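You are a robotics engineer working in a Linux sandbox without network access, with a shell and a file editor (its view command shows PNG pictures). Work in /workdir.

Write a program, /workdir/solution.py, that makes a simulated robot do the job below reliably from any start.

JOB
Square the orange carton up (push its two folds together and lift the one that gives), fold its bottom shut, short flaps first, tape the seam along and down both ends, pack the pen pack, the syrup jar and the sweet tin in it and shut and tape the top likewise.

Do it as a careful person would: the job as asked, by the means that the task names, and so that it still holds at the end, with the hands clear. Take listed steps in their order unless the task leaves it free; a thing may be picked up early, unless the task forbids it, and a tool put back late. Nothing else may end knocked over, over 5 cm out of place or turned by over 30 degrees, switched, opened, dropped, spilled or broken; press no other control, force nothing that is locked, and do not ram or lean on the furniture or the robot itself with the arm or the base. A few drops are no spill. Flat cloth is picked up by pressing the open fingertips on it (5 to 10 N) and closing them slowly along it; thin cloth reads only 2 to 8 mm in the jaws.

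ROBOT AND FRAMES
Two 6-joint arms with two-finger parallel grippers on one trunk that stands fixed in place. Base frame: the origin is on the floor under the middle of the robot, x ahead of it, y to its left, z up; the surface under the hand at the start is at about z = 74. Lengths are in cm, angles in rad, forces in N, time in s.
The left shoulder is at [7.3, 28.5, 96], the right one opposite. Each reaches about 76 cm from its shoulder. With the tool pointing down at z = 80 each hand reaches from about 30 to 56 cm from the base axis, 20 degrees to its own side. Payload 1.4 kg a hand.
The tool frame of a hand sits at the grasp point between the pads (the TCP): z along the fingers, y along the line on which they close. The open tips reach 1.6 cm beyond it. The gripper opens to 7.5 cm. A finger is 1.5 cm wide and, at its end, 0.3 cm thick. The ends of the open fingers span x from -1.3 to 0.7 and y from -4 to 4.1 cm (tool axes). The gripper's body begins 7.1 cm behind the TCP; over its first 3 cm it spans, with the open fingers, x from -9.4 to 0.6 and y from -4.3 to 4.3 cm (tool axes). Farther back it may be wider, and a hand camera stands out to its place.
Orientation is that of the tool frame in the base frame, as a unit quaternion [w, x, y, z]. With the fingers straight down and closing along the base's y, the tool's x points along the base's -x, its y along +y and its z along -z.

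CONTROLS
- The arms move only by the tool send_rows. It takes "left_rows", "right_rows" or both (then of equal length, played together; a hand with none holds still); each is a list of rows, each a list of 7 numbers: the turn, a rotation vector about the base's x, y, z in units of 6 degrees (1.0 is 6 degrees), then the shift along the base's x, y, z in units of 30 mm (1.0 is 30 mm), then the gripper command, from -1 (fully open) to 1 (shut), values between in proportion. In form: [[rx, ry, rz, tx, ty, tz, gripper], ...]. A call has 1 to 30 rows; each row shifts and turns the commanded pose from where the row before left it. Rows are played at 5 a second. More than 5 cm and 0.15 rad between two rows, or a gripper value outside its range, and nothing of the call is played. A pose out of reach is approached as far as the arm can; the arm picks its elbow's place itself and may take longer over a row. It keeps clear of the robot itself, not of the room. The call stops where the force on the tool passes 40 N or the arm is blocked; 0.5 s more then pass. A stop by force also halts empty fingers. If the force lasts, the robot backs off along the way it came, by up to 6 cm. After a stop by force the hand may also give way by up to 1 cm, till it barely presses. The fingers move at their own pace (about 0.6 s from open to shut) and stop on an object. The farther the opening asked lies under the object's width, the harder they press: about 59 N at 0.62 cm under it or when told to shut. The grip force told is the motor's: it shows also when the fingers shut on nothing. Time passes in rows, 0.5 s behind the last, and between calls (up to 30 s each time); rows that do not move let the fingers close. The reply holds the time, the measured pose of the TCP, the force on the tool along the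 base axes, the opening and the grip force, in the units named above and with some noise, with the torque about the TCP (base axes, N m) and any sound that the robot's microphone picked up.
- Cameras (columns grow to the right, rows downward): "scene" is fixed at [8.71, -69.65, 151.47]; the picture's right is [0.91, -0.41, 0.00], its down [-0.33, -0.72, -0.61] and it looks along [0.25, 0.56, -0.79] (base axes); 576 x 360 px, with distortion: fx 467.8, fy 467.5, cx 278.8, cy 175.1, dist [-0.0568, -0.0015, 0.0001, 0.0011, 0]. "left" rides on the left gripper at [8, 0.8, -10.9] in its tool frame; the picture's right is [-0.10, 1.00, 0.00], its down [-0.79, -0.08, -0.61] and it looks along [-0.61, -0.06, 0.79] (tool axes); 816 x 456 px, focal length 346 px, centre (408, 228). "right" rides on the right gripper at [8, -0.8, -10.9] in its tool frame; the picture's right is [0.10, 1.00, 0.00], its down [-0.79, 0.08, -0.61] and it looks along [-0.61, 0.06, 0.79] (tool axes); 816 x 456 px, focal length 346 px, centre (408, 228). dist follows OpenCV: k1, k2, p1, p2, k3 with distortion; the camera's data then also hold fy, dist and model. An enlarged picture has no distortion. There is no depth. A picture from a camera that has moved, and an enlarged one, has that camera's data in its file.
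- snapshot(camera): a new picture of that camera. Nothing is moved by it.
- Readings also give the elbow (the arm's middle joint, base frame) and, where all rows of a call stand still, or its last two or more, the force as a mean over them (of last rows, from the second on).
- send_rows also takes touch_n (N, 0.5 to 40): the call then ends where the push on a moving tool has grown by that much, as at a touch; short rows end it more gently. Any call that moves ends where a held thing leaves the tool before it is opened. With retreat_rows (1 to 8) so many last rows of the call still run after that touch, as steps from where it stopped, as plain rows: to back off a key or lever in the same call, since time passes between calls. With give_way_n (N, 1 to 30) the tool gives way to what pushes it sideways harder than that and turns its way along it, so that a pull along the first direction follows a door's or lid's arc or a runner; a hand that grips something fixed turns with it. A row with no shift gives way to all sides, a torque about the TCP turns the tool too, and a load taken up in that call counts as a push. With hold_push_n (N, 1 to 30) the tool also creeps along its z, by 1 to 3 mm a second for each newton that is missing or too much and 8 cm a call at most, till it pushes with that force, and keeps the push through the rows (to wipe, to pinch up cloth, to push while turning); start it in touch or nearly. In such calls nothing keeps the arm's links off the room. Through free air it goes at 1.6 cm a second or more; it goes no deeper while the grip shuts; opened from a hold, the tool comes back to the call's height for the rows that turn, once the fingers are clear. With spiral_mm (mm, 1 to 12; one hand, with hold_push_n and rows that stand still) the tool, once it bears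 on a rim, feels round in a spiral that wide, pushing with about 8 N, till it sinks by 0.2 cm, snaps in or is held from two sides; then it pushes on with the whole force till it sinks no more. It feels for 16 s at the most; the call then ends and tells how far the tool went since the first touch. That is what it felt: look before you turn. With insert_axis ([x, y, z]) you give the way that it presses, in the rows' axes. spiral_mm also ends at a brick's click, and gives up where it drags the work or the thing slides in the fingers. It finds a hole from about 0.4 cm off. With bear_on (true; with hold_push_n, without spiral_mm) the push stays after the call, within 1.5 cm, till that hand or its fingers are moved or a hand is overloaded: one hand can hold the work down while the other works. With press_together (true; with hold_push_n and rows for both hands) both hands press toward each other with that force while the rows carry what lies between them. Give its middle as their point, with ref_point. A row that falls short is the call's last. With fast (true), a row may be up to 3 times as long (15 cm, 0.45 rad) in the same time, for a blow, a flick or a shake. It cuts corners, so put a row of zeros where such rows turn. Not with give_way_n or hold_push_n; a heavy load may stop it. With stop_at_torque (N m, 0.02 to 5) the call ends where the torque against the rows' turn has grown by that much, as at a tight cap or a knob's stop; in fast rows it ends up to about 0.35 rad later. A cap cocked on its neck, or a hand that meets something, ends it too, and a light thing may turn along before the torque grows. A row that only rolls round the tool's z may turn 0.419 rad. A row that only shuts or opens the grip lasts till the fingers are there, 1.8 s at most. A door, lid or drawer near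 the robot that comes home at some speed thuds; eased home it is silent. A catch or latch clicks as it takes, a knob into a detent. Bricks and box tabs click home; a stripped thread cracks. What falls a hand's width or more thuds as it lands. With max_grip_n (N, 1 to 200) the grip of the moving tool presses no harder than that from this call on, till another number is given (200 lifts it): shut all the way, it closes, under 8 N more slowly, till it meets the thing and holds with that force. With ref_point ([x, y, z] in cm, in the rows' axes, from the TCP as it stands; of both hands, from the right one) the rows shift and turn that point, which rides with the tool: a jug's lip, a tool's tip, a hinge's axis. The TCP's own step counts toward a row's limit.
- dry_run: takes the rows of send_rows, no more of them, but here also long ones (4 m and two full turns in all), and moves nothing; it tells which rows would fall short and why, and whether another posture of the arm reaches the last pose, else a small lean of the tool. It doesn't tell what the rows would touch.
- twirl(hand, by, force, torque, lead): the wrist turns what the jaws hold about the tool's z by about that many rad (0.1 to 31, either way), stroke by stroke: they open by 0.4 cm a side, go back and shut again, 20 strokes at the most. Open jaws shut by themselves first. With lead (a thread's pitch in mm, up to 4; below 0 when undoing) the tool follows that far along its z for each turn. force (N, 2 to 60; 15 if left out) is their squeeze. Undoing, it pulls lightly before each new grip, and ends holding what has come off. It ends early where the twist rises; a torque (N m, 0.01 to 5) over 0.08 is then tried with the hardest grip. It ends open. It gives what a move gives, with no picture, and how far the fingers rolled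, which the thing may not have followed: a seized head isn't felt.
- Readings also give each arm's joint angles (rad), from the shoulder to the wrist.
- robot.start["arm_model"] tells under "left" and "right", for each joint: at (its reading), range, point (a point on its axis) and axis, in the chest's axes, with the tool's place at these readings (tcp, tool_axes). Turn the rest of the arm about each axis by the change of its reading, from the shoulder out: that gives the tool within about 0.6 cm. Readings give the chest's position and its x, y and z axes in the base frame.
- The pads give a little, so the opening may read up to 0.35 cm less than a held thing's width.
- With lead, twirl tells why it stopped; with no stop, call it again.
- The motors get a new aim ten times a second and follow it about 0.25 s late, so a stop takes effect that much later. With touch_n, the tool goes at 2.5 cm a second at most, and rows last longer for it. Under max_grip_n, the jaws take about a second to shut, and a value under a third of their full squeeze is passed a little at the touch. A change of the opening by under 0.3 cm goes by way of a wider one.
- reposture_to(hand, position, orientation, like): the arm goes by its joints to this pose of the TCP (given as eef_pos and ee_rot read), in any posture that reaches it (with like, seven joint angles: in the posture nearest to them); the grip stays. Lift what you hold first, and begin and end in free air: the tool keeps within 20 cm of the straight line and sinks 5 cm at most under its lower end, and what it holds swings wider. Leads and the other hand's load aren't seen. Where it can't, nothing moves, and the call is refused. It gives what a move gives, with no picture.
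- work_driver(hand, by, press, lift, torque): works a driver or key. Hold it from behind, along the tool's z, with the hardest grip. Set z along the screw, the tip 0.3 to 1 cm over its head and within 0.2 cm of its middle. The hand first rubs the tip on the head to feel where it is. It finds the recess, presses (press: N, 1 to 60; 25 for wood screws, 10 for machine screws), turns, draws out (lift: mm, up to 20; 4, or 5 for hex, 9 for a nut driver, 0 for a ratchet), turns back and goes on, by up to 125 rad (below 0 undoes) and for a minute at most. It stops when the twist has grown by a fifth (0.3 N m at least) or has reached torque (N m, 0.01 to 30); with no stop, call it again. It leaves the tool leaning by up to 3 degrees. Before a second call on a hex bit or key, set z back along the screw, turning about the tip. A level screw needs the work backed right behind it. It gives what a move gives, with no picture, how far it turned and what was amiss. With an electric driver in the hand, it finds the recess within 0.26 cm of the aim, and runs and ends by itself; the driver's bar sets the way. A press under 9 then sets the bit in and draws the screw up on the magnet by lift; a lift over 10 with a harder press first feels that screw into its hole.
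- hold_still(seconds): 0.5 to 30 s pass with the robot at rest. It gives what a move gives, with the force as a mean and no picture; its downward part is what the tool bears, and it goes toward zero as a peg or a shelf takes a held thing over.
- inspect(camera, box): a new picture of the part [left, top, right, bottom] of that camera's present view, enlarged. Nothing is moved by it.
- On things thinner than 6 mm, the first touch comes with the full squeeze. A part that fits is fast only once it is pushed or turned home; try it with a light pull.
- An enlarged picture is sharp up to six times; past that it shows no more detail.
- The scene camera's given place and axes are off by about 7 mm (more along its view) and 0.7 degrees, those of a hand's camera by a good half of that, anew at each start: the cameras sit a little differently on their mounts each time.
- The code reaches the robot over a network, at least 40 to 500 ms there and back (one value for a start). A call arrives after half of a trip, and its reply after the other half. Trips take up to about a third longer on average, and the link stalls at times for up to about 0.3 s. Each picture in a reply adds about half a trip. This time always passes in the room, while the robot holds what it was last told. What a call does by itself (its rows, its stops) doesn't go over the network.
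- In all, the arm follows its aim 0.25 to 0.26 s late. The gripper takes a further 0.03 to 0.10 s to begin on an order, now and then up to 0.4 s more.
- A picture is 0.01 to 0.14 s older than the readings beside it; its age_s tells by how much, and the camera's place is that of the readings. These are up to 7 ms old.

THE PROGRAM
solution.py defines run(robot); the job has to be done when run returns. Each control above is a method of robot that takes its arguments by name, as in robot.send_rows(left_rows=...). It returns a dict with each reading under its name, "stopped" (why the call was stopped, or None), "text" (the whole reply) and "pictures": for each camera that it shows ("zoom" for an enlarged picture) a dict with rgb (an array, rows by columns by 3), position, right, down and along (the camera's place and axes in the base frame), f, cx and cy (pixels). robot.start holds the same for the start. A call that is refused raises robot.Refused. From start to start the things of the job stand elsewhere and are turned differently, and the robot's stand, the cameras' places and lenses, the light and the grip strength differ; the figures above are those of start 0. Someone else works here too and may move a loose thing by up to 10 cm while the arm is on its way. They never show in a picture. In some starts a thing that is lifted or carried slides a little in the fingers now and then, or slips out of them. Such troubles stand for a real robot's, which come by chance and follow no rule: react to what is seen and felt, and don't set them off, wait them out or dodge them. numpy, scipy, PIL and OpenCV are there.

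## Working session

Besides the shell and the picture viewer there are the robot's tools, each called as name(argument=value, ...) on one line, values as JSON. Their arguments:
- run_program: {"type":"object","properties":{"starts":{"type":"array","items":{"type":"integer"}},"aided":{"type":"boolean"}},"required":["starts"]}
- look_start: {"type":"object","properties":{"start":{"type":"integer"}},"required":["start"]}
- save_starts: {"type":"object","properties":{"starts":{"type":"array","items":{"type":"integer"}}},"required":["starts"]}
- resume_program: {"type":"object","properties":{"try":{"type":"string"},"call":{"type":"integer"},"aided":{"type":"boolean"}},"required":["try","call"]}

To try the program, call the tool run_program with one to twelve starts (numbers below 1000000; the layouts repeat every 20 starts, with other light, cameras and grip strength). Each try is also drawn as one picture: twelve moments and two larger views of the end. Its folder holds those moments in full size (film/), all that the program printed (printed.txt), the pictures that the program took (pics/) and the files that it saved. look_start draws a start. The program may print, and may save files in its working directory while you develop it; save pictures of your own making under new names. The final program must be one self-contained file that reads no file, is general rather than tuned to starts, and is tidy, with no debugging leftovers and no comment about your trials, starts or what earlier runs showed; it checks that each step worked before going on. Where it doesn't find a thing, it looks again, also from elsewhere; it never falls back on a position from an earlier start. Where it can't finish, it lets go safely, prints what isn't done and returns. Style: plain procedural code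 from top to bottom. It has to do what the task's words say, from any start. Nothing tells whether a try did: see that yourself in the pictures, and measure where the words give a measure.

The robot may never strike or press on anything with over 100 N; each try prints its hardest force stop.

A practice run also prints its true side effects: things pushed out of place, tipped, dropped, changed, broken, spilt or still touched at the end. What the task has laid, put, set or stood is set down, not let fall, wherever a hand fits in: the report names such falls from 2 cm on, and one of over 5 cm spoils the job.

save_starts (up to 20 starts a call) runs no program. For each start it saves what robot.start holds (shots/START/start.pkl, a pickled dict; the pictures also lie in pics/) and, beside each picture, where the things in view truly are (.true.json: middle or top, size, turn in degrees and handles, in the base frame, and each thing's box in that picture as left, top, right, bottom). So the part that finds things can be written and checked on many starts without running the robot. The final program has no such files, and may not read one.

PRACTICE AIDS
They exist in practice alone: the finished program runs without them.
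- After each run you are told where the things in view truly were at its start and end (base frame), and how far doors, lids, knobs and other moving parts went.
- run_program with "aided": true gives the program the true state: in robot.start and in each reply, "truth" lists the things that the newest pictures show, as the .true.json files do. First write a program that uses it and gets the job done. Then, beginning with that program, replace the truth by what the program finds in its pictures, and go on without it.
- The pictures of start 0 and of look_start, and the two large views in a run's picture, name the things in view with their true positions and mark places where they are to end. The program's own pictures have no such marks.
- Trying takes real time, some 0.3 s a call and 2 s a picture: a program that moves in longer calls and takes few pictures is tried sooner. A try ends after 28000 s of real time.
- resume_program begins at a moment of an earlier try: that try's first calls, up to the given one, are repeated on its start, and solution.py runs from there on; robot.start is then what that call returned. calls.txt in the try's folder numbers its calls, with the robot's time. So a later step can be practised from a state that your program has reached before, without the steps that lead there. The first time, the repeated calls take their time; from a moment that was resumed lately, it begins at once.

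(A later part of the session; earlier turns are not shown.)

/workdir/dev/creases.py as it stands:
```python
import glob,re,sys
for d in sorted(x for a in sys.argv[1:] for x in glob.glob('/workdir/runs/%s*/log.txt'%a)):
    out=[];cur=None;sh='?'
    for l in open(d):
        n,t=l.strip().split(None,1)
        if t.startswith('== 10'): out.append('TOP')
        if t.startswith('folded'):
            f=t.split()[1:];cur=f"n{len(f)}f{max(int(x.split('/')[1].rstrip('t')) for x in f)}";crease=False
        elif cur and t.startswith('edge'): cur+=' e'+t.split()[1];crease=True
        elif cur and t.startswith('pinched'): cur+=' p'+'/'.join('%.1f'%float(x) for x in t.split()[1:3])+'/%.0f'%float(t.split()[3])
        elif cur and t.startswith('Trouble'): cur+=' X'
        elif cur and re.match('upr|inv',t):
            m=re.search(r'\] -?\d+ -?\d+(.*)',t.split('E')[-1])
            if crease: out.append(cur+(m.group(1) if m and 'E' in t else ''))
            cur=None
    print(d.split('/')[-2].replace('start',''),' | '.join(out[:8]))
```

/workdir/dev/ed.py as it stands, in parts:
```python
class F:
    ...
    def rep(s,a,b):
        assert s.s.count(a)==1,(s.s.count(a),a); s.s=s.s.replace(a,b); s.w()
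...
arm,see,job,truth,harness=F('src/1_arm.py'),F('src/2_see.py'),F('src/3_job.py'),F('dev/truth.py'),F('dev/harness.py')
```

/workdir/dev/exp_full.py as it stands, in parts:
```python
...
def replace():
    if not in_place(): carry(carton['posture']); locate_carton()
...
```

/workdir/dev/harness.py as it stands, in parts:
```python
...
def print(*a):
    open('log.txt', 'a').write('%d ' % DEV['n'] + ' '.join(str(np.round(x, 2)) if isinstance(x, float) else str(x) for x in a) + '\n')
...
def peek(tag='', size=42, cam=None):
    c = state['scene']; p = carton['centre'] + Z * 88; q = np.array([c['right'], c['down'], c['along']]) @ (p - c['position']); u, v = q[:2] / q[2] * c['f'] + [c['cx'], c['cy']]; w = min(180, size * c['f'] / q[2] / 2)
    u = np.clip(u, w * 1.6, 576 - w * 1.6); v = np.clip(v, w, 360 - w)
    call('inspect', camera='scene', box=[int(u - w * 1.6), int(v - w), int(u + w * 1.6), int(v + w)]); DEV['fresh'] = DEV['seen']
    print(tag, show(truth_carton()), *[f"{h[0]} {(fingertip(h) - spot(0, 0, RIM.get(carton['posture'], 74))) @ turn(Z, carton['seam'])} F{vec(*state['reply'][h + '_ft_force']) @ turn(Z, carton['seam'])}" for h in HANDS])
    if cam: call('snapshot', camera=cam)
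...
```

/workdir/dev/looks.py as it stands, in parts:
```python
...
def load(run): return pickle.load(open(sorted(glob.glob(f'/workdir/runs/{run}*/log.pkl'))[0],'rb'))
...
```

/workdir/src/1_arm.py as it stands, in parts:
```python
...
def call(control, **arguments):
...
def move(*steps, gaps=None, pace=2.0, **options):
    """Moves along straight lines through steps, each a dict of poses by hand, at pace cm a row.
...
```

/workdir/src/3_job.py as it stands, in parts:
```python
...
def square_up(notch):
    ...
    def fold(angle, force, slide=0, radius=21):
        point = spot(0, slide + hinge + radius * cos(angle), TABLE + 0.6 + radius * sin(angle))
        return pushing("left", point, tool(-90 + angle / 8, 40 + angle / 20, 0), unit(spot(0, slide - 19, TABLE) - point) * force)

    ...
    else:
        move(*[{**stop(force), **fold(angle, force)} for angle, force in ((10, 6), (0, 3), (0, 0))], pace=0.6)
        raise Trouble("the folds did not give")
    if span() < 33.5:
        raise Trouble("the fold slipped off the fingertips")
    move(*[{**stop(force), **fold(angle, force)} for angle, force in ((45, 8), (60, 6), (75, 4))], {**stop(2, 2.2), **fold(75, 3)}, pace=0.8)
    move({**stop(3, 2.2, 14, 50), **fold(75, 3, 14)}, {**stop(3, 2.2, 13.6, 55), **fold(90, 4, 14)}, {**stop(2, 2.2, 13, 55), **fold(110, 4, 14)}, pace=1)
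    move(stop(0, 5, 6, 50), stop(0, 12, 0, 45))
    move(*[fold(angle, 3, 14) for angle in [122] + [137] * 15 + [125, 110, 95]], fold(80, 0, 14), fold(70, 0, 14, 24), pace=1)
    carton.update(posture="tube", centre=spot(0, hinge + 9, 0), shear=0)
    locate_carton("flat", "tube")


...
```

```bash
cd /workdir && python3 dev/creases.py 083 090 | cut -c1-330; cat dev/harness.py; cat dev/watch.py
```

```text
083_21 n15f10 e-1.55 p3.4/0.9/27 n91 | n11f7 e0.15 p2.9/1.6/10 n91 f93 | TOP | n19f10 e0.65 p2.9/1.0/5 n91 | n12f7 e-0.3 p2.8/1.2/22 n91 f95
083_25 n15f10 e-0.55 p3.3/1.4/3 n89 | n12f7 e-0.05 p2.5/1.3/17 n88 f92 | TOP | n16f10 e0.1 p3.1/1.3/4 n89 | n13f7 e-0.3 p2.5/1.2/16 n88 f93
083_44 n17f10 e-0.3 p3.1/0.8/32 n93 | n12f7 e-0.05 p3.3/1.3/25 n93 f96 | TOP | n19f10 e-0.55 p2.8/0.8/22 n93 | n12f7 e-0.05 p3.1/1.6/21 n92 f95
083_46 n17f10 e-0.35 p3.1/1.4/3 n88 | n12f7 e0.2 p2.9/1.3/16 n88 f92 | TOP | n21f10 e-0.0 X n38 | n21f10 e-0.2 p2.8/1.1/4 n89 | n12f7 e-0.35 p2.6/1.2/22 n88 f94
083_51 n17f10 e-1.4 p3.2/0.8/30 n91 | n12f7 e-0.15 p2.6/1.3/18 n90 f92 | TOP | n26f10 e-0.65 X n41 | n23f10 e-0.35 X n42 | n22f10 e0.15 p2.6/1.0/4 n89 | n12f7 e0.2 p2.6/1.2/19 n89 f92
083_52 n16f10 e0.3 p3.1/0.8/32 n90 | n11f7 e-0.95 p2.6/1.2/18 n90 f96 | TOP | n16f10 e0.9 p2.8/1.2/4 n88 | n12f7 e-1.35 p3.0/1.2/19 n88 f93
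083_55 n17f10 e-0.9 p3.1/1.2/3 n88 | n11f7 e0.45 p3.3/1.5/19 n88 f92 | TOP | n17f10 e-0.35 p3.0/0.9/15 n89 | n12f7 e-0.3 p3.7/1.2/22 n89 f93
083_56 n15f10 e-1.6 p3.1/1.0/3 n90 | n12f7 e-0.3 p2.7/1.4/14 n90 f92 | TOP | n19f10 e-0.0 p2.5/1.3/3 n90 | n12f7 e-0.3 p2.2/1.5/15 n90 f90
083_57 n16f10 e-1.05 p3.3/0.8/27 n92 | n12f7 e0.25 p2.8/1.3/19 n92 f94 | TOP | n18f10 e0.55 p2.7/0.8/12 n91 | n12f7 e0.1 p3.2/1.6/22 n91 f92
083_58 n16f10 e-1.5 p3.1/0.8/24 n92 | n12f7 e0.25 p2.7/1.3/22 n91 f93 | TOP | n21f10 e-0.25 p2.7/0.7/31 n91 | n12f7 e0.1 p2.7/1.5/22 n91 f90
090_60 n16f10 e-1.7 p3.2/1.1/5 n88 | n12f7 e-0.25 p2.9/1.4/20 n88 f93 | TOP | n17f10 e-0.85 p2.8/1.2/3 n88 | n12f8 e-0.45 p2.5/3.5/20 X n88 f85 | n10f1 e0.05 p3.3/3.8/20 X n88 f92 | n10f2 e0.1 p2.8/4.5/21 X n88 f92 | n10f1 e0.15 p2.9/4.3/22 X n88 f92
090_61 n16f10 e-1.4 p3.0/0.9/12 n90 | n12f8 e0.45 p3.0/1.4/20 n89 f92 | TOP | n19f10 e-1.7 p2.6/0.9/4 n90 | n12f7 e-0.05 p2.7/1.1/22 n89 f93
090_64 n17f10 e-0.35 p3.1/0.8/20 n91 | n12f7 e0.25 p2.6/1.2/23 n91 f94 | TOP | n17f10 e0.65 p2.9/0.8/21 n91 | n12f7 e-0.05 p2.7/1.5/24 n91 f92
090_65 n16f10 e-0.15 p3.2/0.9/16 n89 | n12f8 e0.1 p3.2/1.4/23 n89 f93 | TOP | n19f10 e-0.8 p3.1/1.2/3 n88 | n12f8 e-0.65 p2.9/1.3/9 n88 f91
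090_66 n18f10 e-0.8 p3.1/0.8/33 n90 | n12f8 e0.15 p3.1/1.5/8 n90 f92 | TOP | n22f10 e-0.0 p2.7/1.3/4 n88 | n12f8 e-0.3 p2.7/3.7/24 X n88 f85 | n10f1 e0.45 p2.8/4.4/22 X n88 f93 | n10f1 e0.15 p2.7/4.4/21 X n88 f93 | n10f1 e0.6 p3.5/3.9/22 X n88 f92
090_71 n16f10 e-1.05 p3.2/0.9/11 n90 | n11f7 e0.85 p2.8/1.3/20 n90 f93 | TOP | n18f10 e0.3 p2.6/0.8/34 n92 | n12f7 e-0.3 p2.7/1.3/22 n91 f92
090_72 n17f10 e-1.3 p3.2/1.3/4 n88 | n12f7 e0.85 p3.5/1.4/16 n88 f94 | TOP | n17f10 e-0.65 p2.9/1.0/4 n89 | n12f6 e-0.05 p3.0/1.4/6 n89 f92
090_75 n17f10 e-0.6 p3.1/0.8/31 n90 | n12f7 e-0.25 p2.8/1.4/18 n90 f91 | TOP | n18f10 e-0.3 p2.7/0.9/4 n89 | n12f7 e-0.2 p2.8/1.2/16 n89 f92
090_76 n17f10 e-2.0 p3.0/1.0/3 n89 | n12f7 e0.6 p2.6/1.3/24 n89 f92 | TOP | n16f10 e0.1 p2.9/0.9/7 n90 | n12f8 e-0.25 p2.5/1.1/23 n90 f94
090_77 n17f10 e-1.05 p3.3/0.9/20 n91 | n11f8 e-0.0 p3.0/1.3/23 n91 f94 | TOP | n18f10 e0.75 p2.8/0.7/36 n92 | n11f7 e-0.25 p3.0/1.4/21 n92 f92
090_78 n16f10 e-1.65 p3.1/0.9/18 n93 | n11f8 e0.6 p3.1/1.3/24 n92 f95 | TOP | n21f10 e-0.3 X n41 | n19f10 e-0.95 X n41 | n19f10 e-0.25 p2.1/1.8/6 n30 | n13f8 e0.35 p2.4/1.1/23 n30 f94
090_79 n17f10 e-2.25 p3.2/1.1/7 n89 | n12f7 e0.3 p2.9/1.3/21 n89 f93 | TOP | n18f10 e-0.4 p2.7/0.8/38 n91 | n11f7 e-0.15 p3.0/1.3/16 n91 f92

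# ================================================================ development harness
import time, base64, pickle, builtins, traceback
np.set_printoptions(precision=1, suppress=True, linewidth=200)
DEV = {'n': 0, 'truth': {}, 'seen': set(), 'log': [], 'looks': [], 'marks': {}}
def print(*a):
    open('log.txt', 'a').write('%d ' % DEV['n'] + ' '.join(str(np.round(x, 2)) if isinstance(x, float) else str(x) for x in a) + '\n')
def _note(r):
    if r.get('truth'):
        DEV['seen'] = set()
        for t in r['truth']:
            n = t['name'].replace('orange carton ', '').replace('red ', ''); DEV['truth'][n] = t; DEV['seen'].add(n)
_call = call
def call(control, **a):
    DEV['n'] += 1
    r = _call(control, **a); _note(r)
    DEV['log'].append({'n': DEV['n'], 'control': control, 'by': [f.name for f in traceback.extract_stack()[-7:-1]], **{k: v for k, v in r.items() if k not in ('pictures', 'text')}})
    odd = {k: v for k, v in r.items() if v and not k.startswith(('left_', 'right_', 'time', 'chest', 'text', 'pictures', 'truth', 'stops so', 'left joints', 'right joints')) and not (k == 'heard' and set(v.split(', ')) <= {'rip'})}
    if odd: print('  !', DEV['log'][-1]['by'][-4:], str(odd)[:230])
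    return r
def truth_carton():
    T = DEV['truth']; p = carton['posture']; a = vec(*T['orange carton']['centre']); yaw = T['orange carton']['yaw']; out = {}
    P = lambda n: vec(*T[n]['centre'])
    if p == 'flat':
        return {'centre': (a + heading(yaw) * 7.5) * (1, 1, 0), 'seam': wrap(yaw + 90), **({'wall': T['left wall']['now'], 'tilt': T['orange carton'].get('tilt', 0), 'base': str(P('right wall'))} if DEV.get('film') else {})}
    c = (a + P('back wall')) / 2 if {'orange carton', 'back wall'} <= DEV['fresh'] else (P('left wall') + P('right wall')) / 2
    if p in ('tube', 'on end'):
        seam = wrap(yaw + 90, 180)
        if p == 'on end': c = c - heading(seam) * 3.5
    else:
        seam = wrap(yaw, 180); k = ' bottom flap' if p == 'inverted' else ' top flap'
        out = {w: T[n + k]['now'] for w, n in zip(('left', 'right', 'far', 'near'), ('front', 'back') + (('left', 'right') if p == 'inverted' else ('right', 'left')))}
    return {'centre': c * (1, 1, 0), 'seam': seam, 'shear': (T['back wall']['now'] - 90) * (-1 if p in ('tube', 'upright') else 1), **out}
def show(c): return f"{c.get('posture', '')[:3]} {c['centre'][:2]} " + ' '.join(f"{k[:2]}{round(float(c[k]))}" for k in ('seam', 'shear', 'wall', 'tilt', *WALLS) if k in c and round(float(c[k])))
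def mark(name):
    DEV['marks'][name] = pickle.dumps({'state': {k: v for k, v in state.items() if k not in ('robot', 'reply')}, 'carton': carton, 'things': things, 'cal': (joint_errors, shoulder_errors), 'n': DEV['n'], 'truth': DEV['truth'],
        'reply': {k: v for k, v in state['reply'].items() if k.startswith(('left_', 'right_'))}})
    print('==', name, '%ds' % state['reply'].get('time_s', 0), time.strftime('%T'))
def run(robot):
    try:
        if RESUME:
            D = {k: pickle.loads(base64.b64decode(v)) for k, v in RESUME.items()}; DEV['key'] = min(D, key=lambda k: sum(np.abs(vec(*D[k]['reply'][h + q]) - robot.start[h + q]).sum() for h in HANDS for q in ('_eef_pos', '_ee_rot')) if 'left_eef_pos' in robot.start else 0); d = D[DEV['key']]; print('resumed', DEV['key'], list(robot.start)[:4]); state.update(d['state'], robot=robot, reply=d['reply']); carton.update(d['carton']); things.update(d['things']); joint_errors.update(d['cal'][0]); shoulder_errors.update(d['cal'][1]); DEV.update(n=d['n'], truth=d['truth'])
        else:
            _note(robot.start); begin(robot); state['scene'] = {k: v for k, v in robot.start['pictures']['scene'].items() if k != 'rgb'}
        experiment()
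    except Exception as e:
        print('EXC', repr(e), [f'{f.name}:{f.lineno}' for f in traceback.extract_tb(e.__traceback__)][1:])
    finally:
        pickle.dump({k: DEV[k] for k in ('log', 'looks', 'marks')}, open('log.pkl', 'wb'))
_move = move
def peek(tag='', size=42, cam=None):
    c = state['scene']; p = carton['centre'] + Z * 88; q = np.array([c['right'], c['down'], c['along']]) @ (p - c['position']); u, v = q[:2] / q[2] * c['f'] + [c['cx'], c['cy']]; w = min(180, size * c['f'] / q[2] / 2)
    u = np.clip(u, w * 1.6, 576 - w * 1.6); v = np.clip(v, w, 360 - w)
    call('inspect', camera='scene', box=[int(u - w * 1.6), int(v - w), int(u + w * 1.6), int(v + w)]); DEV['fresh'] = DEV['seen']
    print(tag, show(truth_carton()), *[f"{h[0]} {(fingertip(h) - spot(0, 0, RIM.get(carton['posture'], 74))) @ turn(Z, carton['seam'])} F{vec(*state['reply'][h + '_ft_force']) @ turn(Z, carton['seam'])}" for h in HANDS])
    if cam: call('snapshot', camera=cam)
def move(*steps, gaps=None, **k):
    if not DEV.get('film') or traceback.extract_stack()[-2].name == 'travel': return _move(*steps, gaps=gaps, **k)
    for i, s in enumerate(steps):
        _move(s, gaps={h: np.broadcast_to(g, len(steps))[i] for h, g in (gaps or {}).items()}, **k); peek(cam=DEV.get('cam'))
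_back_off = back_off
def back_off():
    try: peek('trouble', 55)
    except Exception: pass
    _back_off()
def steps(a=0, b=99):
    for k, (what, f) in list(enumerate(STAGES))[a:b + 1]:
        mark(str(k)); f()
    mark('end')
_look, _mc, _mt = look, match_carton, match_thing
def look(hand):
    v = _look(hand); DEV['fresh'] = DEV['seen'] | DEV.get('last', set()); DEV['last'] = DEV['seen']
    pic = {**{k: v[k] for k in ('position', 'right', 'down', 'along', 'f', 'cx', 'cy')}, 'rgb': cv2.imencode('.png', v['rgb'])[1]}
    DEV['looks'].append(dict(kind=traceback.extract_stack()[-2].name, n=DEV['n'], pic=pic, carton=dict(carton), things=dict(things), truth=dict(DEV['truth']), seen=set(DEV['seen']), cal=(dict(joint_errors), dict(shoulder_errors)), pose={h: reading(h) for h in HANDS}, gap={h: opening(h) for h in HANDS}, hand=hand))
    return v
def match_carton(views, postures):
    ok = _mc(views, postures); s = ''
    if DEV['truth']:
        try:
            t = truth_carton(); DEV['looks'][-1]['true'] = {**carton, **t}
            s = f"E{((carton['centre'] - t['centre']) @ turn(Z, t['seam']))[:2]} {carton['seam'] - t['seam']:.0f} {carton['shear'] - t.get('shear', carton['shear']):.0f}" + ''.join(f" {w[0]}{t[w]:.0f}" for w in ('near', 'far') if t.get(w, 0) > 5 and t['left'] < 20)
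        except KeyError: pass
    if state['sightings'] == 4: print('cal', *[np.degrees(joint_errors[h][3:]) for h in HANDS])
    print(show(carton) if ok else 'NO CARTON', DEV['share'], s); return ok
def match_thing(view, name, *a):
    sh = _mt(view, name, *a); ok = sh >= a[0]; s = ''; DEV['looks'][-1]['name'] = name
    if ok and name in DEV['truth']:
        t = DEV['truth'][name]; c = vec(*t['handles'][0][:2], 0) + heading(t['yaw']) * 3.7 if name == GUN else vec(*t['centre'][:2], 0); s = f"E{np.linalg.norm(things[name][0] - c):.1f}"
    if name in DEV['truth'] and DEV['truth'][name].get('tilt', 0) > 5: t = DEV['truth'][name]; s += f" T{t['tilt']}" + f" {t['centre']} {t['yaw']}" * (not ok)
    print(name[-3:] if name != 'pen pack' else 'pen', *(['%.0f,%.0f' % tuple(things[name][0][:2]) + (',%.0f' % things[name][1]) * (MODELS.get(name,(0,0,360))[2] > 10)] if ok else ['NOT']), DEV['share'][1:], s); return sh
```

```bash
cd /workdir && cat > dev/shears.py <<'E'
import glob,pickle,sys,numpy as np
for f in sorted(x for a in sys.argv[1:] for x in glob.glob('/workdir/runs/%s*/log.pkl'%a)):
    d=pickle.load(open(f,'rb'));out=[];last=None
    for l in d['looks']:
        if 'true' in l and l['true']['posture']!='flat':
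            s='%s%.1f'%(l['true']['posture'][0],l['truth']['back wall']['now'])
            if s!=last: out.append(s)
            last=s
    print(f.split('/')[-2],' '.join(out[:16]))
E
python3 dev/shears.py 083 090
```

```text
083_start21 t94.5 i96.9 i92.6 i92.4 i92.6 o92.6 u92.6 u92.5 u92.6
083_start25 t96.1 i90.4 i92.4 i92.5 i92.6 i92.5 o92.5 u92.5
083_start44 t93.3 i90.3 i92.5 i92.2 i92.6 i92.5 o92.5 u92.5 u92.6
083_start46 t94.2 i89.0 i92.6 o92.6 u92.6
083_start51 t94.6 i95.3 i92.6 o92.6 u92.6 u92.5 u92.6
083_start52 t93.5 i91.9 i92.4 i92.6 i92.5 o92.5 u92.6 u92.5 u92.6
083_start55 t94.3 i93.1 i92.5 i92.4 i92.6 i92.5 o92.6 u92.6
083_start56 t92.8 i96.5 i92.6 i91.9 i92.6 o92.6 u92.6 u92.5 u92.6
083_start57 t94.8 i93.2 i92.3 i92.6 o92.6 u92.6
083_start58 t93.1 i94.9 i92.6 i92.1 i92.6 o92.6 u92.6 u92.5 u92.6
090_start60 t94.3 i96.0 i92.5 i92.3 i92.6 o92.6 u92.6
090_start61 t96.4 i92.9 i92.6 i92.5 o92.5 u92.5 u92.6 u92.5 u92.6
090_start64 t93.7 i86.0 i92.1 i92.3 i92.6 o92.6 u92.6 u92.5 u92.6
090_start65 t94.0 i89.1 i92.6 i92.3 i92.6 i92.5 o92.6 u92.6
090_start66 t94.5 i87.8 i92.6 o92.6 u92.6
090_start71 t94.9 i94.0 i92.6 o92.6 u92.6
090_start72 t94.9 i90.2 i92.6 o92.6 u92.6
090_start75 t93.1 i93.0 i92.6 i92.0 i92.6 o92.6 u92.6 u92.5 u92.6
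090_start76 t94.5 i96.2 i92.6 i92.4 i92.6 i92.5 o92.5 u92.5 u92.6
090_start77 t95.4 i92.8 i92.6 o92.6 u92.6
090_start78 t94.5 i95.1 i92.6 i92.3 i92.6 i92.5 o92.6 u92.6 u92.5 u92.6 u92.5 u92.6
090_start79 t92.9 i93.2 i92.6 i92.1 i92.6 i92.5 o92.6 u92.6
```

```bash
cd /workdir && cp -r src dev/src_ctx14a && cat dev/ed.py && cat > /tmp/e.py <<'E'
from ed import *
job.rep('''    move(*[fold(angle, 3, 14) for angle in [122] + [137] * 15 + [125, 110, 95]], fold(80, 0, 14), fold(70, 0, 14, 24), pace=1)
''','''    move(fold(122, 3, 14), fold(137, 3, 14), pace=1)
    peek("bent")
    call("hold_still", seconds=25)
    peek("bent")
    move(*[fold(angle, 3, 14) for angle in (125, 110, 95)], fold(80, 0, 14), fold(70, 0, 14, 24), pace=1)
''')
E
./py /tmp/e.py && echo "def experiment(): steps(0,3)" | ./mk
```

```text
class F:
    def __init__(s,p): s.p='/workdir/'+p; s.s=open(s.p).read()
    def rep(s,a,b):
        assert s.s.count(a)==1,(s.s.count(a),a); s.s=s.s.replace(a,b); s.w()
    def cut(s,a,b,new):
        i=s.s.index(a);j=s.s.index(b,i) if b else len(s.s);s.s=s.s[:i]+new+s.s[j:]; s.w()
    def w(s): open(s.p,'w').write(s.s)
arm,see,job,truth,harness=F('src/1_arm.py'),F('src/2_see.py'),F('src/3_job.py'),F('dev/truth.py'),F('dev/harness.py')
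```

run_program(starts=[78,46,51,61], aided=true)

```text
start 78: the program ran to its end; ended at 148 s after 59 calls; force stops 0; side effects: none; picture: runs/091_start78/film.png
truly, at the start (base frame, cm): orange carton middle [33.8, -3.1, 74.2], turned -76.0 degrees; pen pack middle [52.5, 2.1, 75.1], turned -57.0 degrees; orange carton inside top [29.0, -4.3, 81.8], turned -76.0 degrees; syrup jar middle [55.7, 31.8, 75.9], turned -92.0 degrees; sweet tin middle [44.6, 18.7, 75.4], turned 117.0 degrees; orange carton back bottom flap middle [28.4, -20.0, 75.1], turned to 0.0 degrees (shut 90.0, open 0.0); orange carton back wall middle [37.5, -17.7, 75.1], turned to 178.0 degrees (shut 90.0, open 0.0); orange carton right bottom flap middle [29.5, -22.8, 74.4], turned to -0.0 degrees (shut 90.0, open 0.0); orange carton right wall middle [38.2, -20.6, 74.4], turned to 2.0 degrees (shut 90.0, open 0.0); orange carton front bottom flap middle [24.7, -5.4, 74.2], turned to 0.0 degrees (shut 90.0, open 0.0); orange carton left bottom flap middle [24.3, -2.4, 74.8], turned to 0.0 degrees (shut 90.0, open 0.0); orange carton left wall middle [33.1, -0.2, 74.8], turned to 2.0 degrees (shut 90.0, open 0.0); orange carton back top flap middle [46.6, -15.4, 75.1], turned to 0.0 degrees (shut 90.0, open 0.0); orange carton front top flap middle [42.9, -0.8, 74.2], turned to 0.0 degrees (shut 90.0, open 0.0); orange carton left top flap middle [41.8, 2.0, 74.8], turned to 0.0 degrees (shut 90.0, open 0.0); red tape gun middle [40.1, -46.3, 76.9], turned 9.0 degrees
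truly, at the end (base frame, cm): orange carton middle [43.9, 8.2, 87.1], turned 156.0 degrees; pen pack middle [40.4, 32.2, 75.1], turned -1.0 degrees; sweet tin middle [44.6, 18.7, 75.4], turned 117.0 degrees; orange carton right bottom flap middle [30.8, 5.6, 96.1], turned to 0.6 degrees (shut 90.0, open 0.0); orange carton back bottom flap middle [37.1, -5.6, 96.5], turned to -0.0 degrees (shut 90.0, open 0.0); orange carton front bottom flap middle [43.9, 8.2, 96.5], turned to 0.1 degrees (shut 90.0, open 0.0); orange carton right wall middle [30.7, 5.6, 87.1], turned to 87.6 degrees (shut 90.0, open 0.0); orange carton back wall middle [37.1, -5.6, 87.1], turned to 92.4 degrees (shut 90.0, open 0.0); orange carton left bottom flap middle [50.2, -3.0, 96.1], turned to 0.0 degrees (shut 90.0, open 0.0); orange carton right top flap middle [30.7, 5.7, 78.2], turned to 0.1 degrees (shut 90.0, open 0.0); orange carton back top flap middle [37.1, -5.6, 77.8], turned to 0.0 degrees (shut 90.0, open 0.0); orange carton left wall middle [50.2, -3.0, 87.1], turned to 87.6 degrees (shut 90.0, open 0.0); orange carton front top flap middle [43.9, 8.2, 77.8], turned to 0.8 degrees (shut 90.0, open 0.0); orange carton left top flap middle [50.2, -3.0, 78.2], turned to 0.0 degrees (shut 90.0, open 0.0); red tape gun middle [40.1, -46.3, 76.9], turned 9.0 degrees
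truly, parts that move: orange carton back bottom flap turns from 90 (shut) to 0 (open) degrees: 0 at the start, 0 to 0 on the way, -0 at the end; orange carton back wall turns from 90 (shut) to 0 (open) degrees: 178 at the start, 45 to 178 on the way, 92.4 at the end; orange carton right bottom flap turns from 90 (shut) to 0 (open) degrees: -0 at the start, -0 to 0.7 on the way, 0.6 at the end; orange carton right wall turns from 90 (shut) to 0 (open) degrees: 2 at the start, 2 to 135 on the way, 87.6 at the end; orange carton front bottom flap turns from 90 (shut) to 0 (open) degrees: 0 at the start, 0 to 0.1 on the way, 0.1 at the end; orange carton left bottom flap turns from 90 (shut) to 0 (open) degrees: 0 at the start, 0 to 0 on the way, 0 at the end; orange carton left wall turns from 90 (shut) to 0 (open) degrees: 2 at the start, 2 to 135 on the way, 87.6 at the end; orange carton back top flap turns from 90 (shut) to 0 (open) degrees: 0 at the start, 0 to 0 on the way, 0 at the end

start 46: the program ran to its end; ended at 197 s after 82 calls; force stops 0; side effects: none; picture: runs/091_start46/film.png
truly, at the start (base frame, cm): orange carton middle [42.8, -22.3, 74.2], turned -102.0 degrees; pen pack middle [59.3, 13.6, 75.1], turned -83.0 degrees; orange carton inside top [37.9, -21.3, 81.8], turned -102.0 degrees; syrup jar middle [34.2, 9.0, 75.9], turned 12.0 degrees; sweet tin middle [57.2, -6.3, 75.4], turned -74.0 degrees; orange carton back bottom flap middle [30.4, -35.0, 75.1], turned to 0.0 degrees (shut 90.0, open 0.0); orange carton front bottom flap middle [33.6, -20.3, 74.2], turned to 0.0 degrees (shut 90.0, open 0.0); orange carton right bottom flap middle [30.1, -38.0, 74.4], turned to -0.0 degrees (shut 90.0, open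 0.0); orange carton back wall middle [39.5, -37.0, 75.1], turned to 178.0 degrees (shut 90.0, open 0.0); orange carton left bottom flap middle [34.6, -17.5, 74.8], turned to 0.0 degrees (shut 90.0, open 0.0); orange carton right wall middle [38.9, -39.9, 74.4], turned to 2.0 degrees (shut 90.0, open 0.0); orange carton left wall middle [43.4, -19.4, 74.8], turned to 2.0 degrees (shut 90.0, open 0.0); orange carton back top flap middle [48.7, -39.0, 75.1], turned to 0.0 degrees (shut 90.0, open 0.0); orange carton front top flap middle [51.9, -24.4, 74.2], turned to 0.0 degrees (shut 90.0, open 0.0); orange carton left top flap middle [52.2, -21.3, 74.8], turned to 0.0 degrees (shut 90.0, open 0.0); red tape gun middle [53.7, -62.3, 76.9], turned 29.0 degrees
truly, at the end (base frame, cm): orange carton middle [43.3, 8.3, 87.1], turned 155.0 degrees; pen pack middle [42.6, 20.5, 75.1], turned -2.0 degrees; syrup jar middle [29.8, 20.7, 75.9], turned 29.0 degrees; sweet tin middle [57.2, 20.4, 75.4], turned -49.0 degrees; orange carton right bottom flap middle [30.7, 5.6, 96.1], turned to 0.7 degrees (shut 90.0, open 0.0); orange carton back bottom flap middle [37.4, -5.9, 96.5], turned to -0.0 degrees (shut 90.0, open 0.0); orange carton front bottom flap middle [43.3, 8.3, 96.5], turned to 0.1 degrees (shut 90.0, open 0.0); orange carton right wall middle [30.6, 5.6, 87.1], turned to 92.0 degrees (shut 90.0, open 0.0); orange carton back wall middle [37.4, -5.9, 87.1], turned to 88.0 degrees (shut 90.0, open 0.0); orange carton left bottom flap middle [50.0, -3.3, 96.1], turned to 0.0 degrees (shut 90.0, open 0.0); orange carton right top flap middle [30.6, 5.6, 78.2], turned to 0.2 degrees (shut 90.0, open 0.0); orange carton back top flap middle [37.4, -5.9, 77.8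], turned to 0.0 degrees (shut 90.0, open 0.0); orange carton left wall middle [50.0, -3.3, 87.1], turned to 92.0 degrees (shut 90.0, open 0.0); orange carton front top flap middle [43.3, 8.2, 77.8], turned to 0.6 degrees (shut 90.0, open 0.0); orange carton left top flap middle [50.0, -3.3, 78.2], turned to 0.0 degrees (shut 90.0, open 0.0)
truly, parts that move: orange carton back bottom flap turns from 90 (shut) to 0 (open) degrees: 0 at the start, 0 to 0 on the way, -0 at the end; orange carton front bottom flap turns from 90 (shut) to 0 (open) degrees: 0 at the start, 0 to 0.1 on the way, 0.1 at the end; orange carton right bottom flap turns from 90 (shut) to 0 (open) degrees: -0 at the start, -0 to 0.8 on the way, 0.7 at the end; orange carton back wall turns from 90 (shut) to 0 (open) degrees: 178 at the start, 45 to 178 on the way, 88 at the end; orange carton left bottom flap turns from 90 (shut) to 0 (open) degrees: 0 at the start, 0 to 0 on the way, 0 at the end; orange carton right wall turns from 90 (shut) to 0 (open) degrees: 2 at the start, 2 to 135 on the way, 92 at the end; orange carton left wall turns from 90 (shut) to 0 (open) degrees: 2 at the start, 2 to 135 on the way, 92 at the end; orange carton back top flap turns from 90 (shut) to 0 (open) degrees: 0 at the start, 0 to 0 on the way, 0 at the end

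start 51: the program ran to its end; ended at 179 s after 79 calls; force stops 0; side effects: none; picture: runs/091_start51/film.png
truly, at the start (base frame, cm): orange carton middle [42.9, -13.0, 74.2], turned -72.0 degrees; pen pack middle [34.4, 14.6, 75.1], turned -39.0 degrees; orange carton inside top [38.2, -14.5, 81.8], turned -72.0 degrees; syrup jar middle [37.4, 3.3, 75.9], turned -159.0 degrees; sweet tin middle [56.1, 9.8, 75.4], turned -67.0 degrees; orange carton front bottom flap middle [34.0, -15.8, 74.2], turned to 0.0 degrees (shut 90.0, open 0.0); orange carton left bottom flap middle [33.5, -12.8, 74.8], turned to 0.0 degrees (shut 90.0, open 0.0); orange carton back bottom flap middle [38.6, -30.1, 75.1], turned to 0.0 degrees (shut 90.0, open 0.0); orange carton left wall middle [42.0, -10.1, 74.8], turned to 2.0 degrees (shut 90.0, open 0.0); orange carton back wall middle [47.5, -27.2, 75.1], turned to 178.0 degrees (shut 90.0, open 0.0); orange carton left top flap middle [50.6, -7.4, 74.8], turned to 0.0 degrees (shut 90.0, open 0.0); orange carton front top flap middle [51.9, -10.1, 74.2], turned to 0.0 degrees (shut 90.0, open 0.0); orange carton back top flap middle [56.4, -24.4, 75.1], turned to 0.0 degrees (shut 90.0, open 0.0); red tape gun middle [47.5, -54.7, 76.9], turned 11.0 degrees; leaflet middle [76.5, -21.7, 87.3], turned -92.0 degrees
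truly, at the end (base frame, cm): orange carton middle [44.0, 7.9, 87.1], turned 158.0 degrees; pen pack middle [42.3, 20.5, 75.1], turned 0.0 degrees; orange carton inside top [41.1, 0.7, 92.1], turned 158.0 degrees; syrup jar middle [30.2, 20.4, 75.9], turned -141.0 degrees; sweet tin middle [57.6, 20.3, 75.4], turned -56.0 degrees; orange carton back bottom flap middle [36.8, -5.7, 96.5], turned to -0.0 degrees (shut 90.0, open 0.0); orange carton right bottom flap middle [30.5, 5.0, 96.1], turned to 0.6 degrees (shut 90.0, open 0.0); orange carton front bottom flap middle [43.9, 7.8, 96.5], turned to 1.5 degrees (shut 90.0, open 0.0); orange carton right wall middle [30.5, 5.0, 87.1], turned to 83.8 degrees (shut 90.0, open 0.0); orange carton back wall middle [36.8, -5.7, 87.1], turned to 96.2 degrees (shut 90.0, open 0.0); orange carton left bottom flap middle [50.3, -2.9, 96.1], turned to 0.0 degrees (shut 90.0, open 0.0); orange carton right top flap middle [30.5, 5.0, 78.2], turned to 0.2 degrees (shut 90.0, open 0.0); orange carton back top flap middle [36.8, -5.7, 77.8], turned to 0.0 degrees (shut 90.0, open 0.0); orange carton left wall middle [50.3, -2.9, 87.1], turned to 83.8 degrees (shut 90.0, open 0.0); orange carton front top flap middle [43.9, 7.8, 77.8], turned to 1.5 degrees (shut 90.0, open 0.0); orange carton left top flap middle [50.3, -2.9, 78.2], turned to 0.0 degrees (shut 90.0, open 0.0)
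truly, parts that move: orange carton front bottom flap turns from 90 (shut) to 0 (open) degrees: 0 at the start, 0 to 1.5 on the way, 1.5 at the end; orange carton left bottom flap turns from 90 (shut) to 0 (open) degrees: 0 at the start, 0 to 0 on the way, 0 at the end; orange carton back bottom flap turns from 90 (shut) to 0 (open) degrees: 0 at the start, 0 to 0 on the way, -0 at the end; orange carton left wall turns from 90 (shut) to 0 (open) degrees: 2 at the start, 2 to 135 on the way, 83.8 at the end; orange carton back wall turns from 90 (shut) to 0 (open) degrees: 178 at the start, 45 to 178 on the way, 96.2 at the end; orange carton left top flap turns from 90 (shut) to 0 (open) degrees: 0 at the start, 0 to 0 on the way, 0 at the end; orange carton front top flap turns from 90 (shut) to 0 (open) degrees: 0 at the start, 0 to 1.5 on the way, 1.5 at the end; orange carton back top flap turns from 90 (shut) to 0 (open) degrees: 0 at the start, 0 to 0 on the way, 0 at the end

start 61: the program ran to its end; ended at 164 s after 73 calls; force stops 0; side effects: none; picture: runs/091_start61/film.png
truly, at the start (base frame, cm): orange carton middle [40.6, -15.3, 74.2], turned -101.0 degrees; pen pack middle [53.8, 8.3, 75.1], turned -105.0 degrees; orange carton inside top [35.7, -14.3, 81.8], turned -101.0 degrees; syrup jar middle [54.1, 28.2, 75.9], turned 59.0 degrees; sweet tin middle [42.8, 4.9, 75.4], turned -177.0 degrees; orange carton left bottom flap middle [32.3, -10.6, 74.8], turned to 0.0 degrees (shut 90.0, open 0.0); orange carton front bottom flap middle [31.4, -13.5, 74.2], turned to 0.0 degrees (shut 90.0, open 0.0); orange carton left wall middle [41.1, -12.3, 74.8], turned to 2.0 degrees (shut 90.0, open 0.0); orange carton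 back bottom flap middle [28.5, -28.2, 75.1], turned to 0.0 degrees (shut 90.0, open 0.0); orange carton right bottom flap middle [28.4, -31.3, 74.4], turned to -0.0 degrees (shut 90.0, open 0.0); orange carton back wall middle [37.8, -30.0, 75.1], turned to 178.0 degrees (shut 90.0, open 0.0); orange carton right wall middle [37.2, -33.0, 74.4], turned to 2.0 degrees (shut 90.0, open 0.0); orange carton left top flap middle [50.0, -14.0, 74.8], turned to 0.0 degrees (shut 90.0, open 0.0); orange carton front top flap middle [49.8, -17.0, 74.2], turned to 0.0 degrees (shut 90.0, open 0.0); orange carton back top flap middle [47.0, -31.7, 75.1], turned to 0.0 degrees (shut 90.0, open 0.0); orange carton right top flap middle [46.0, -34.6, 74.4], turned to -0.0 degrees (shut 90.0, open 0.0)
truly, at the end (base frame, cm): orange carton middle [44.2, 7.9, 87.1], turned 157.0 degrees; pen pack middle [40.2, 29.3, 75.1], turned -179.0 degrees; syrup jar middle [54.1, 28.2, 75.9], turned 59.0 degrees; sweet tin middle [57.6, 21.8, 75.4], turned -153.0 degrees; orange carton back bottom flap middle [37.0, -5.7, 96.5], turned to -0.0 degrees (shut 90.0, open 0.0); orange carton right bottom flap middle [30.8, 5.3, 96.1], turned to 0.6 degrees (shut 90.0, open 0.0); orange carton front bottom flap middle [44.2, 7.8, 96.5], turned to 0.1 degrees (shut 90.0, open 0.0); orange carton right wall middle [30.8, 5.3, 87.1], turned to 85.5 degrees (shut 90.0, open 0.0); orange carton back wall middle [37.0, -5.7, 87.1], turned to 94.5 degrees (shut 90.0, open 0.0); orange carton left bottom flap middle [50.4, -3.2, 96.1], turned to 0.0 degrees (shut 90.0, open 0.0); orange carton right top flap middle [30.8, 5.3, 78.2], turned to 0.1 degrees (shut 90.0, open 0.0); orange carton back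 top flap middle [37.0, -5.7, 77.8], turned to 0.0 degrees (shut 90.0, open 0.0); orange carton left wall middle [50.4, -3.2, 87.1], turned to 85.5 degrees (shut 90.0, open 0.0); orange carton front top flap middle [44.1, 7.8, 77.8], turned to 0.5 degrees (shut 90.0, open 0.0); orange carton left top flap middle [50.4, -3.2, 78.2], turned to 0.0 degrees (shut 90.0, open 0.0)
truly, parts that move: orange carton left bottom flap turns from 90 (shut) to 0 (open) degrees: 0 at the start, 0 to 0 on the way, 0 at the end; orange carton front bottom flap turns from 90 (shut) to 0 (open) degrees: 0 at the start, 0 to 0.1 on the way, 0.1 at the end; orange carton left wall turns from 90 (shut) to 0 (open) degrees: 2 at the start, 2 to 135 on the way, 85.5 at the end; orange carton back bottom flap turns from 90 (shut) to 0 (open) degrees: 0 at the start, 0 to 0 on the way, -0 at the end; orange carton right bottom flap turns from 90 (shut) to 0 (open) degrees: -0 at the start, -0 to 0.7 on the way, 0.6 at the end; orange carton back wall turns from 90 (shut) to 0 (open) degrees: 178 at the start, 45 to 178 on the way, 94.5 at the end; orange carton right wall turns from 90 (shut) to 0 (open) degrees: 2 at the start, 2 to 135 on the way, 85.5 at the end; orange carton left top flap turns from 90 (shut) to 0 (open) degrees: 0 at the start, 0 to 0 on the way, 0 at the end
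```

```bash
cd /workdir && ./lg 091 "bent|tub|inv|Trouble" | cut -c1-900; python3 dev/shears.py 091
```

```text
#### 091_start46
#0@0|#1@12|#2@42|68 bent [37.6 -1.4] se-178 l [-0. -5.6 15.6] F[-4.6 6.8 4.1] r [-0.1 -19.2 12.1] F[0. 0.4 -0.6]|70 bent [37.6 -1.4] se-178 l [-0. -5.6 15.6] F[-1.9 2.5 4.6] r [-0.1 -19.2 12.2] F[0.2 -0.6 -1.6]|74 tub [37.9 -7.1] se1 sh3 fl0.43 tu0.97 E[0.5 -0.2] -0 0|#3@74|82 inv [40.9 0.8] se-25 sh-3 le-3 in0.96 tu0.51 E[0.6 -0.1] 0 -1|#end@82|
#### 091_start51
#0@0|#1@8|#2@40|65 bent [37.7 -1.3] se-176 l [-0.1 -5.7 15.7] F[-2.5 6.2 4.7] r [-0.1 -19.2 11.6] F[-0.4 -1. -2.2]|67 bent [37.7 -1.4] se-176 l [-0.1 -5.8 15.7] F[-2. 3.6 4.8] r [0. -19.3 11.6] F[0.3 -0. -1.9]|71 tub [38.1 -7.1] se-1 sh-4 fl0.43 tu0.97 E[-0. -0.4] 0 0|#3@71|79 inv [40.5 0.6] se-21 sh5 le-2 ri2 in0.97 tu0.49 E[0.3 -0.4] 1 -1|#end@79|
#### 091_start61
#0@0|#1@10|#2@34|59 bent [38.5 -1.5] se-180 l [-0.1 -5.5 16.1] F[1.4 1.4 4.6] r [0.2 -19.5 12.1] F[0.6 -1.2 -2.2]|61 bent [38.5 -1.6] se-180 l [-0.1 -5.6 16.1] F[-2.1 4. 6. ] r [0.2 -19.6 12.1] F[0.1 0.5 -2.1]|65 tub [38.6 -6.4] se-4 sh1 fl0.41 tu0.96 E[0.2 0. ] -0 0|#3@65|73 inv [40.7 0.9] se-23 sh4 le-5 ri-1 tu0.52 in0.97 E[0.2 -0.1] -0 -1|#end@73|
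#### 091_start78
#0@0|#1@10|#2@20|45 bent [36.8 -0.2] se179 l [-0.3 -5.5 15.9] F[-3.4 4.8 5.8] r [-0.2 -19.3 12. ] F[-1.3 -1.3 -1.6]|47 bent [36.8 -0.3] se179 l [-0.3 -5.5 15.9] F[-2.7 4.8 5.9] r [-0.1 -19.4 12. ] F[0.6 0.1 -1.7]|51 tub [37.1 -5.8] se-5 sh-3 fl0.38 tu0.98 E[0.3 -0.1] -0 0|#3@51|59 inv [40.7 1.1] se-24 sh1 le-3 ri1 tu0.52 in0.95 E[0.3 -0.1] 0 -1|#end@59|
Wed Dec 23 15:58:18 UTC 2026
091_start46 t87.1 i88.0
091_start51 t94.1 i96.2
091_start61 t88.7 i94.5
091_start78 t93.8 i92.4
```

```bash
cd /workdir && cat > dev/pinchz.py <<'E'
import glob,pickle,sys,numpy as np
for f in sorted(x for a in sys.argv[1:] for x in glob.glob('/workdir/runs/%s*/log.pkl'%a)):
    d=pickle.load(open(f,'rb'));L={l['n']:l for l in d['log']};out=[]
    for l in open(f.replace('.pkl','.txt')):
        n,t=l.split(None,1)
        if t.startswith('pinched'):
            n=int(n);_,dep,gap,sq=t.split();h='left' if abs(L[n]['left_finger_gap']-float(gap))<.01 else 'right'
            m=n
            while L[m].get(h+'_finger_gap',0)<7: m-=1
            out.append('%s %.1f>%.1f F%.0f>%.0f g%.1f'%(h[0],float(dep),float(dep)-L[n][h+'_eef_pos'][2]+L[m][h+'_eef_pos'][2],L[m][h+'_ft_force'][2],L[n][h+'_ft_force'][2],float(gap)))
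    print(f.split('/')[-2][-2:],' | '.join(out[:4]))
E
python3 dev/pinchz.py 083 090
```

```text
21 l 3.4>3.6 F3>2 g0.9 | r 2.9>3.3 F5>3 g1.6 | l 2.9>3.2 F4>2 g1.0 | r 2.8>3.5 F5>2 g1.2
25 l 3.3>3.5 F4>1 g1.4 | r 2.5>3.4 F7>3 g1.3 | l 3.1>3.4 F4>3 g1.3 | r 2.5>3.1 F4>2 g1.2
44 l 3.1>3.3 F3>2 g0.8 | r 3.3>3.4 F4>0 g1.3 | l 2.8>3.3 F4>2 g0.8 | r 3.1>3.5 F4>3 g1.6
46 l 3.1>3.1 F2>2 g1.4 | r 2.9>3.5 F4>1 g1.3 | l 2.8>3.0 F4>2 g1.1 | r 2.6>3.5 F5>3 g1.2
51 l 3.2>3.4 F4>1 g0.8 | r 2.6>3.5 F4>5 g1.3 | l 2.6>3.1 F6>1 g1.0 | r 2.6>3.2 F4>4 g1.2
52 l 3.1>3.2 F4>4 g0.8 | r 2.6>3.5 F4>5 g1.2 | l 2.8>3.1 F4>1 g1.2 | r 3.0>3.8 F4>4 g1.2
55 l 3.1>3.1 F4>1 g1.2 | r 3.3>3.6 F0>3 g1.5 | l 3.0>3.2 F4>2 g0.9 | r 3.7>4.2 F3>3 g1.2
56 l 3.1>3.4 F5>-0 g1.0 | r 2.7>2.9 F5>2 g1.4 | l 2.5>2.9 F5>3 g1.3 | r 2.2>3.2 F6>3 g1.5
57 l 3.3>3.3 F5>4 g0.8 | r 2.8>3.4 F5>-0 g1.3 | l 2.7>3.0 F5>4 g0.8 | r 3.2>3.5 F3>4 g1.6
58 l 3.1>3.4 F4>2 g0.8 | r 2.7>3.0 F4>2 g1.3 | l 2.7>3.1 F5>2 g0.7 | r 2.7>3.4 F4>3 g1.5
60 l 3.2>3.5 F4>3 g1.1 | r 2.9>3.1 F3>5 g1.4 | l 2.8>3.2 F5>1 g1.2 | r 2.5>3.3 F8>5 g3.5
61 l 3.0>3.2 F4>-1 g0.9 | r 3.0>3.3 F5>6 g1.4 | l 2.6>3.0 F4>0 g0.9 | r 2.7>3.5 F4>2 g1.1
64 l 3.1>3.3 F4>3 g0.8 | r 2.6>3.4 F4>3 g1.2 | l 2.9>3.3 F4>1 g0.8 | r 2.7>3.4 F4>4 g1.5
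65 l 3.2>3.6 F4>1 g0.9 | r 3.2>3.5 F4>3 g1.4 | l 3.1>3.4 F3>1 g1.2 | r 2.9>3.7 F4>2 g1.3
66 l 3.1>3.1 F4>2 g0.8 | r 3.1>3.5 F4>-0 g1.5 | l 2.7>3.0 F5>1 g1.3 | r 2.7>3.5 F4>4 g3.7
71 l 3.2>3.5 F3>3 g0.9 | r 2.8>3.1 F5>4 g1.3 | l 2.6>3.0 F6>2 g0.8 | r 2.7>3.5 F5>4 g1.3
72 l 3.2>3.5 F5>2 g1.3 | r 3.5>3.5 F3>4 g1.4 | l 2.9>3.3 F4>1 g1.0 | r 3.0>3.8 F4>1 g1.4
75 l 3.1>3.1 F4>3 g0.8 | r 2.8>3.3 F4>4 g1.4 | l 2.7>3.1 F5>1 g0.9 | r 2.8>3.3 F5>2 g1.2
76 l 3.0>3.3 F4>3 g1.0 | r 2.6>3.0 F3>6 g1.3 | l 2.9>3.3 F6>0 g0.9 | r 2.5>3.4 F5>2 g1.1
77 l 3.3>3.5 F3>1 g0.9 | r 3.0>3.3 F4>4 g1.3 | l 2.8>3.0 F5>2 g0.7 | r 3.0>3.6 F6>4 g1.4
78 l 3.1>3.5 F5>2 g0.9 | r 3.1>3.3 F4>4 g1.3 | l 2.1>0.1 F5>21 g1.8 | r 2.4>2.9 F4>3 g1.1
79 l 3.2>3.4 F4>0 g1.1 | r 2.9>3.1 F3>2 g1.3 | l 2.7>3.0 F5>2 g0.8 | r 3.0>3.6 F4>2 g1.3
```

```bash
cd /workdir && cat dev/vgood2.py; cat dev/vt.py; cat dev/goodset.py; cat dev/exp_keel.py
```

```text
from vt import *
S=pickle.load(open('/tmp/goodset.pkl','rb'));R=pickle.load(open('/tmp/R.pkl','rb'));ims=[]
for x in sorted([x for x in R if eval(sys.argv[1],dict(x))],key=lambda x:-x['s'])[:int(sys.argv[2]) if len(sys.argv)>2 else 12]:
    l=S[x['i']];carton.update(l['carton']);reset();v=V(l)
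    if not x['close']: v=aligned(v)
    col,parts,_=MODELS[x['n']];val=x['val'];im=v['rgb'].copy()
    cv2.polylines(im,[cv2.convexHull(np.int32(project(v,parts[0]@turn(Z,val[2]).T+vec(*val[:2],TABLE))))],True,(0,255,0),2)
    cv2.putText(im,f"{x['tag']} {x['s']:.2f} e{x['e']:.0f} {'own'*x['own']}",(5,440),0,1,(255,0,255),2);ims.append(im)
grid(ims,4,.45)
import sys,os,time;sys.path.insert(0,'/workdir')
exec(open('/workdir/src/1_arm.py').read())
exec(open('/workdir/src/2_see.py').read())
from looks import *
np.set_printoptions(precision=1,suppress=True,linewidth=200)
def reset(): state.update(sightings=0,keel=0,error={h:np.zeros(6) for h in HANDS},brightest=dict.fromkeys(HANDS,0))
reset();DEV={}
def V(l,cal=True):
    if cal and 'cal' in l: joint_errors.update(l['cal'][0]);shoulder_errors.update(l['cal'][1])
    return make_view(l['hand'],{**{k:np.array(v) for k,v in l['pic'].items()},'rgb':img(l)},l['pose'][l['hand']],l['gap'][l['hand']])
def draw(v):
    im=v['rgb'].copy()
    for p,m in zip(*v.get('drawn',((),()))): cv2.circle(im,tuple(np.int32(p.round()).tolist()),2,(0,255,0) if abs(m)<2.5 else (0,0,255),-1)
    return im
def pairs(run):
    L=load(run)['looks'];return [(L[i-1],l) for i,l in enumerate(L) if 'true' in l]
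def true_thing(l,name):
    t=l['truth'][name];c=vec(*t['centre'][:2],0)
    return (c+turn(Z,t['yaw'])@vec(-5.5,-2,0),t['yaw']) if name==GUN else (c,t['yaw'] if name=='pen pack' else 0)
RUNS=[]
for d in sorted(glob.glob('/workdir/runs/*/log.pkl')):
    r=d.split('/')[-2]
    if int(r[:3])>=56 and os.path.getsize(d)>1e6: RUNS.append(r)
from vt import *
S=[];keys=set()
for r in RUNS:
    if int(r[:3])<79: continue
    for l in load(r)['looks']:
        if l['hand']!='left' or l['kind'] not in('find','<dictcomp>','look_closely') or 'cal' not in l: continue
        if not all(n in l['truth'] for n in GOODS): continue
        k=(r[4:],*np.round(l['pose']['left'][0]/2),*[tuple(np.round(vec(*l['truth'][n]['centre'])/2)) for n in GOODS],l['carton']['posture'])
        if k in keys: continue
        keys.add(k);l['tag']=f"{r[:3]}_{r[9:]}@{l['n']}";S.append(l)
pickle.dump(S,open('/tmp/goodset.pkl','wb'));print(len(S),sum(l['kind']=='look_closely' for l in S))
def experiment():
    steps(0,8)
    k=int(abs(carton['centre'][0])*1e6)%5
    if k<2:
        name=list(GOODS)[1+k];home=things[name];print('KEEL',name)
        try:
            P=[(min(grip_merit('left',name,a),grip_merit('left',name,b),leeway('left',shifted(b,Z*8))*6),a,b) for l0,l1 in((-35,47),(47,-35)) for w0 in range(-180,180,15) for w1 in range(-180,180,15)
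               for a,b in [(grip_pose(name,home[0],w0,l0),shifted(grip_pose(name,home[0],w1,l1),Z*(1.4 if k else .3)))]]
            m,a,b=max(P,key=lambda p:p[0]);print('KEEL merit',m)
            if m>-.3:
                pose=take('left',name,lambda p,y:shifted(a,p-home[0]));move({'left':shifted(pose,Z*6)});bring('left',name,b)
        except Trouble as t: print('KEEL tr',str(t)[:50]);back_off()
        fallen.add(name);find(name)
    steps(9)
```

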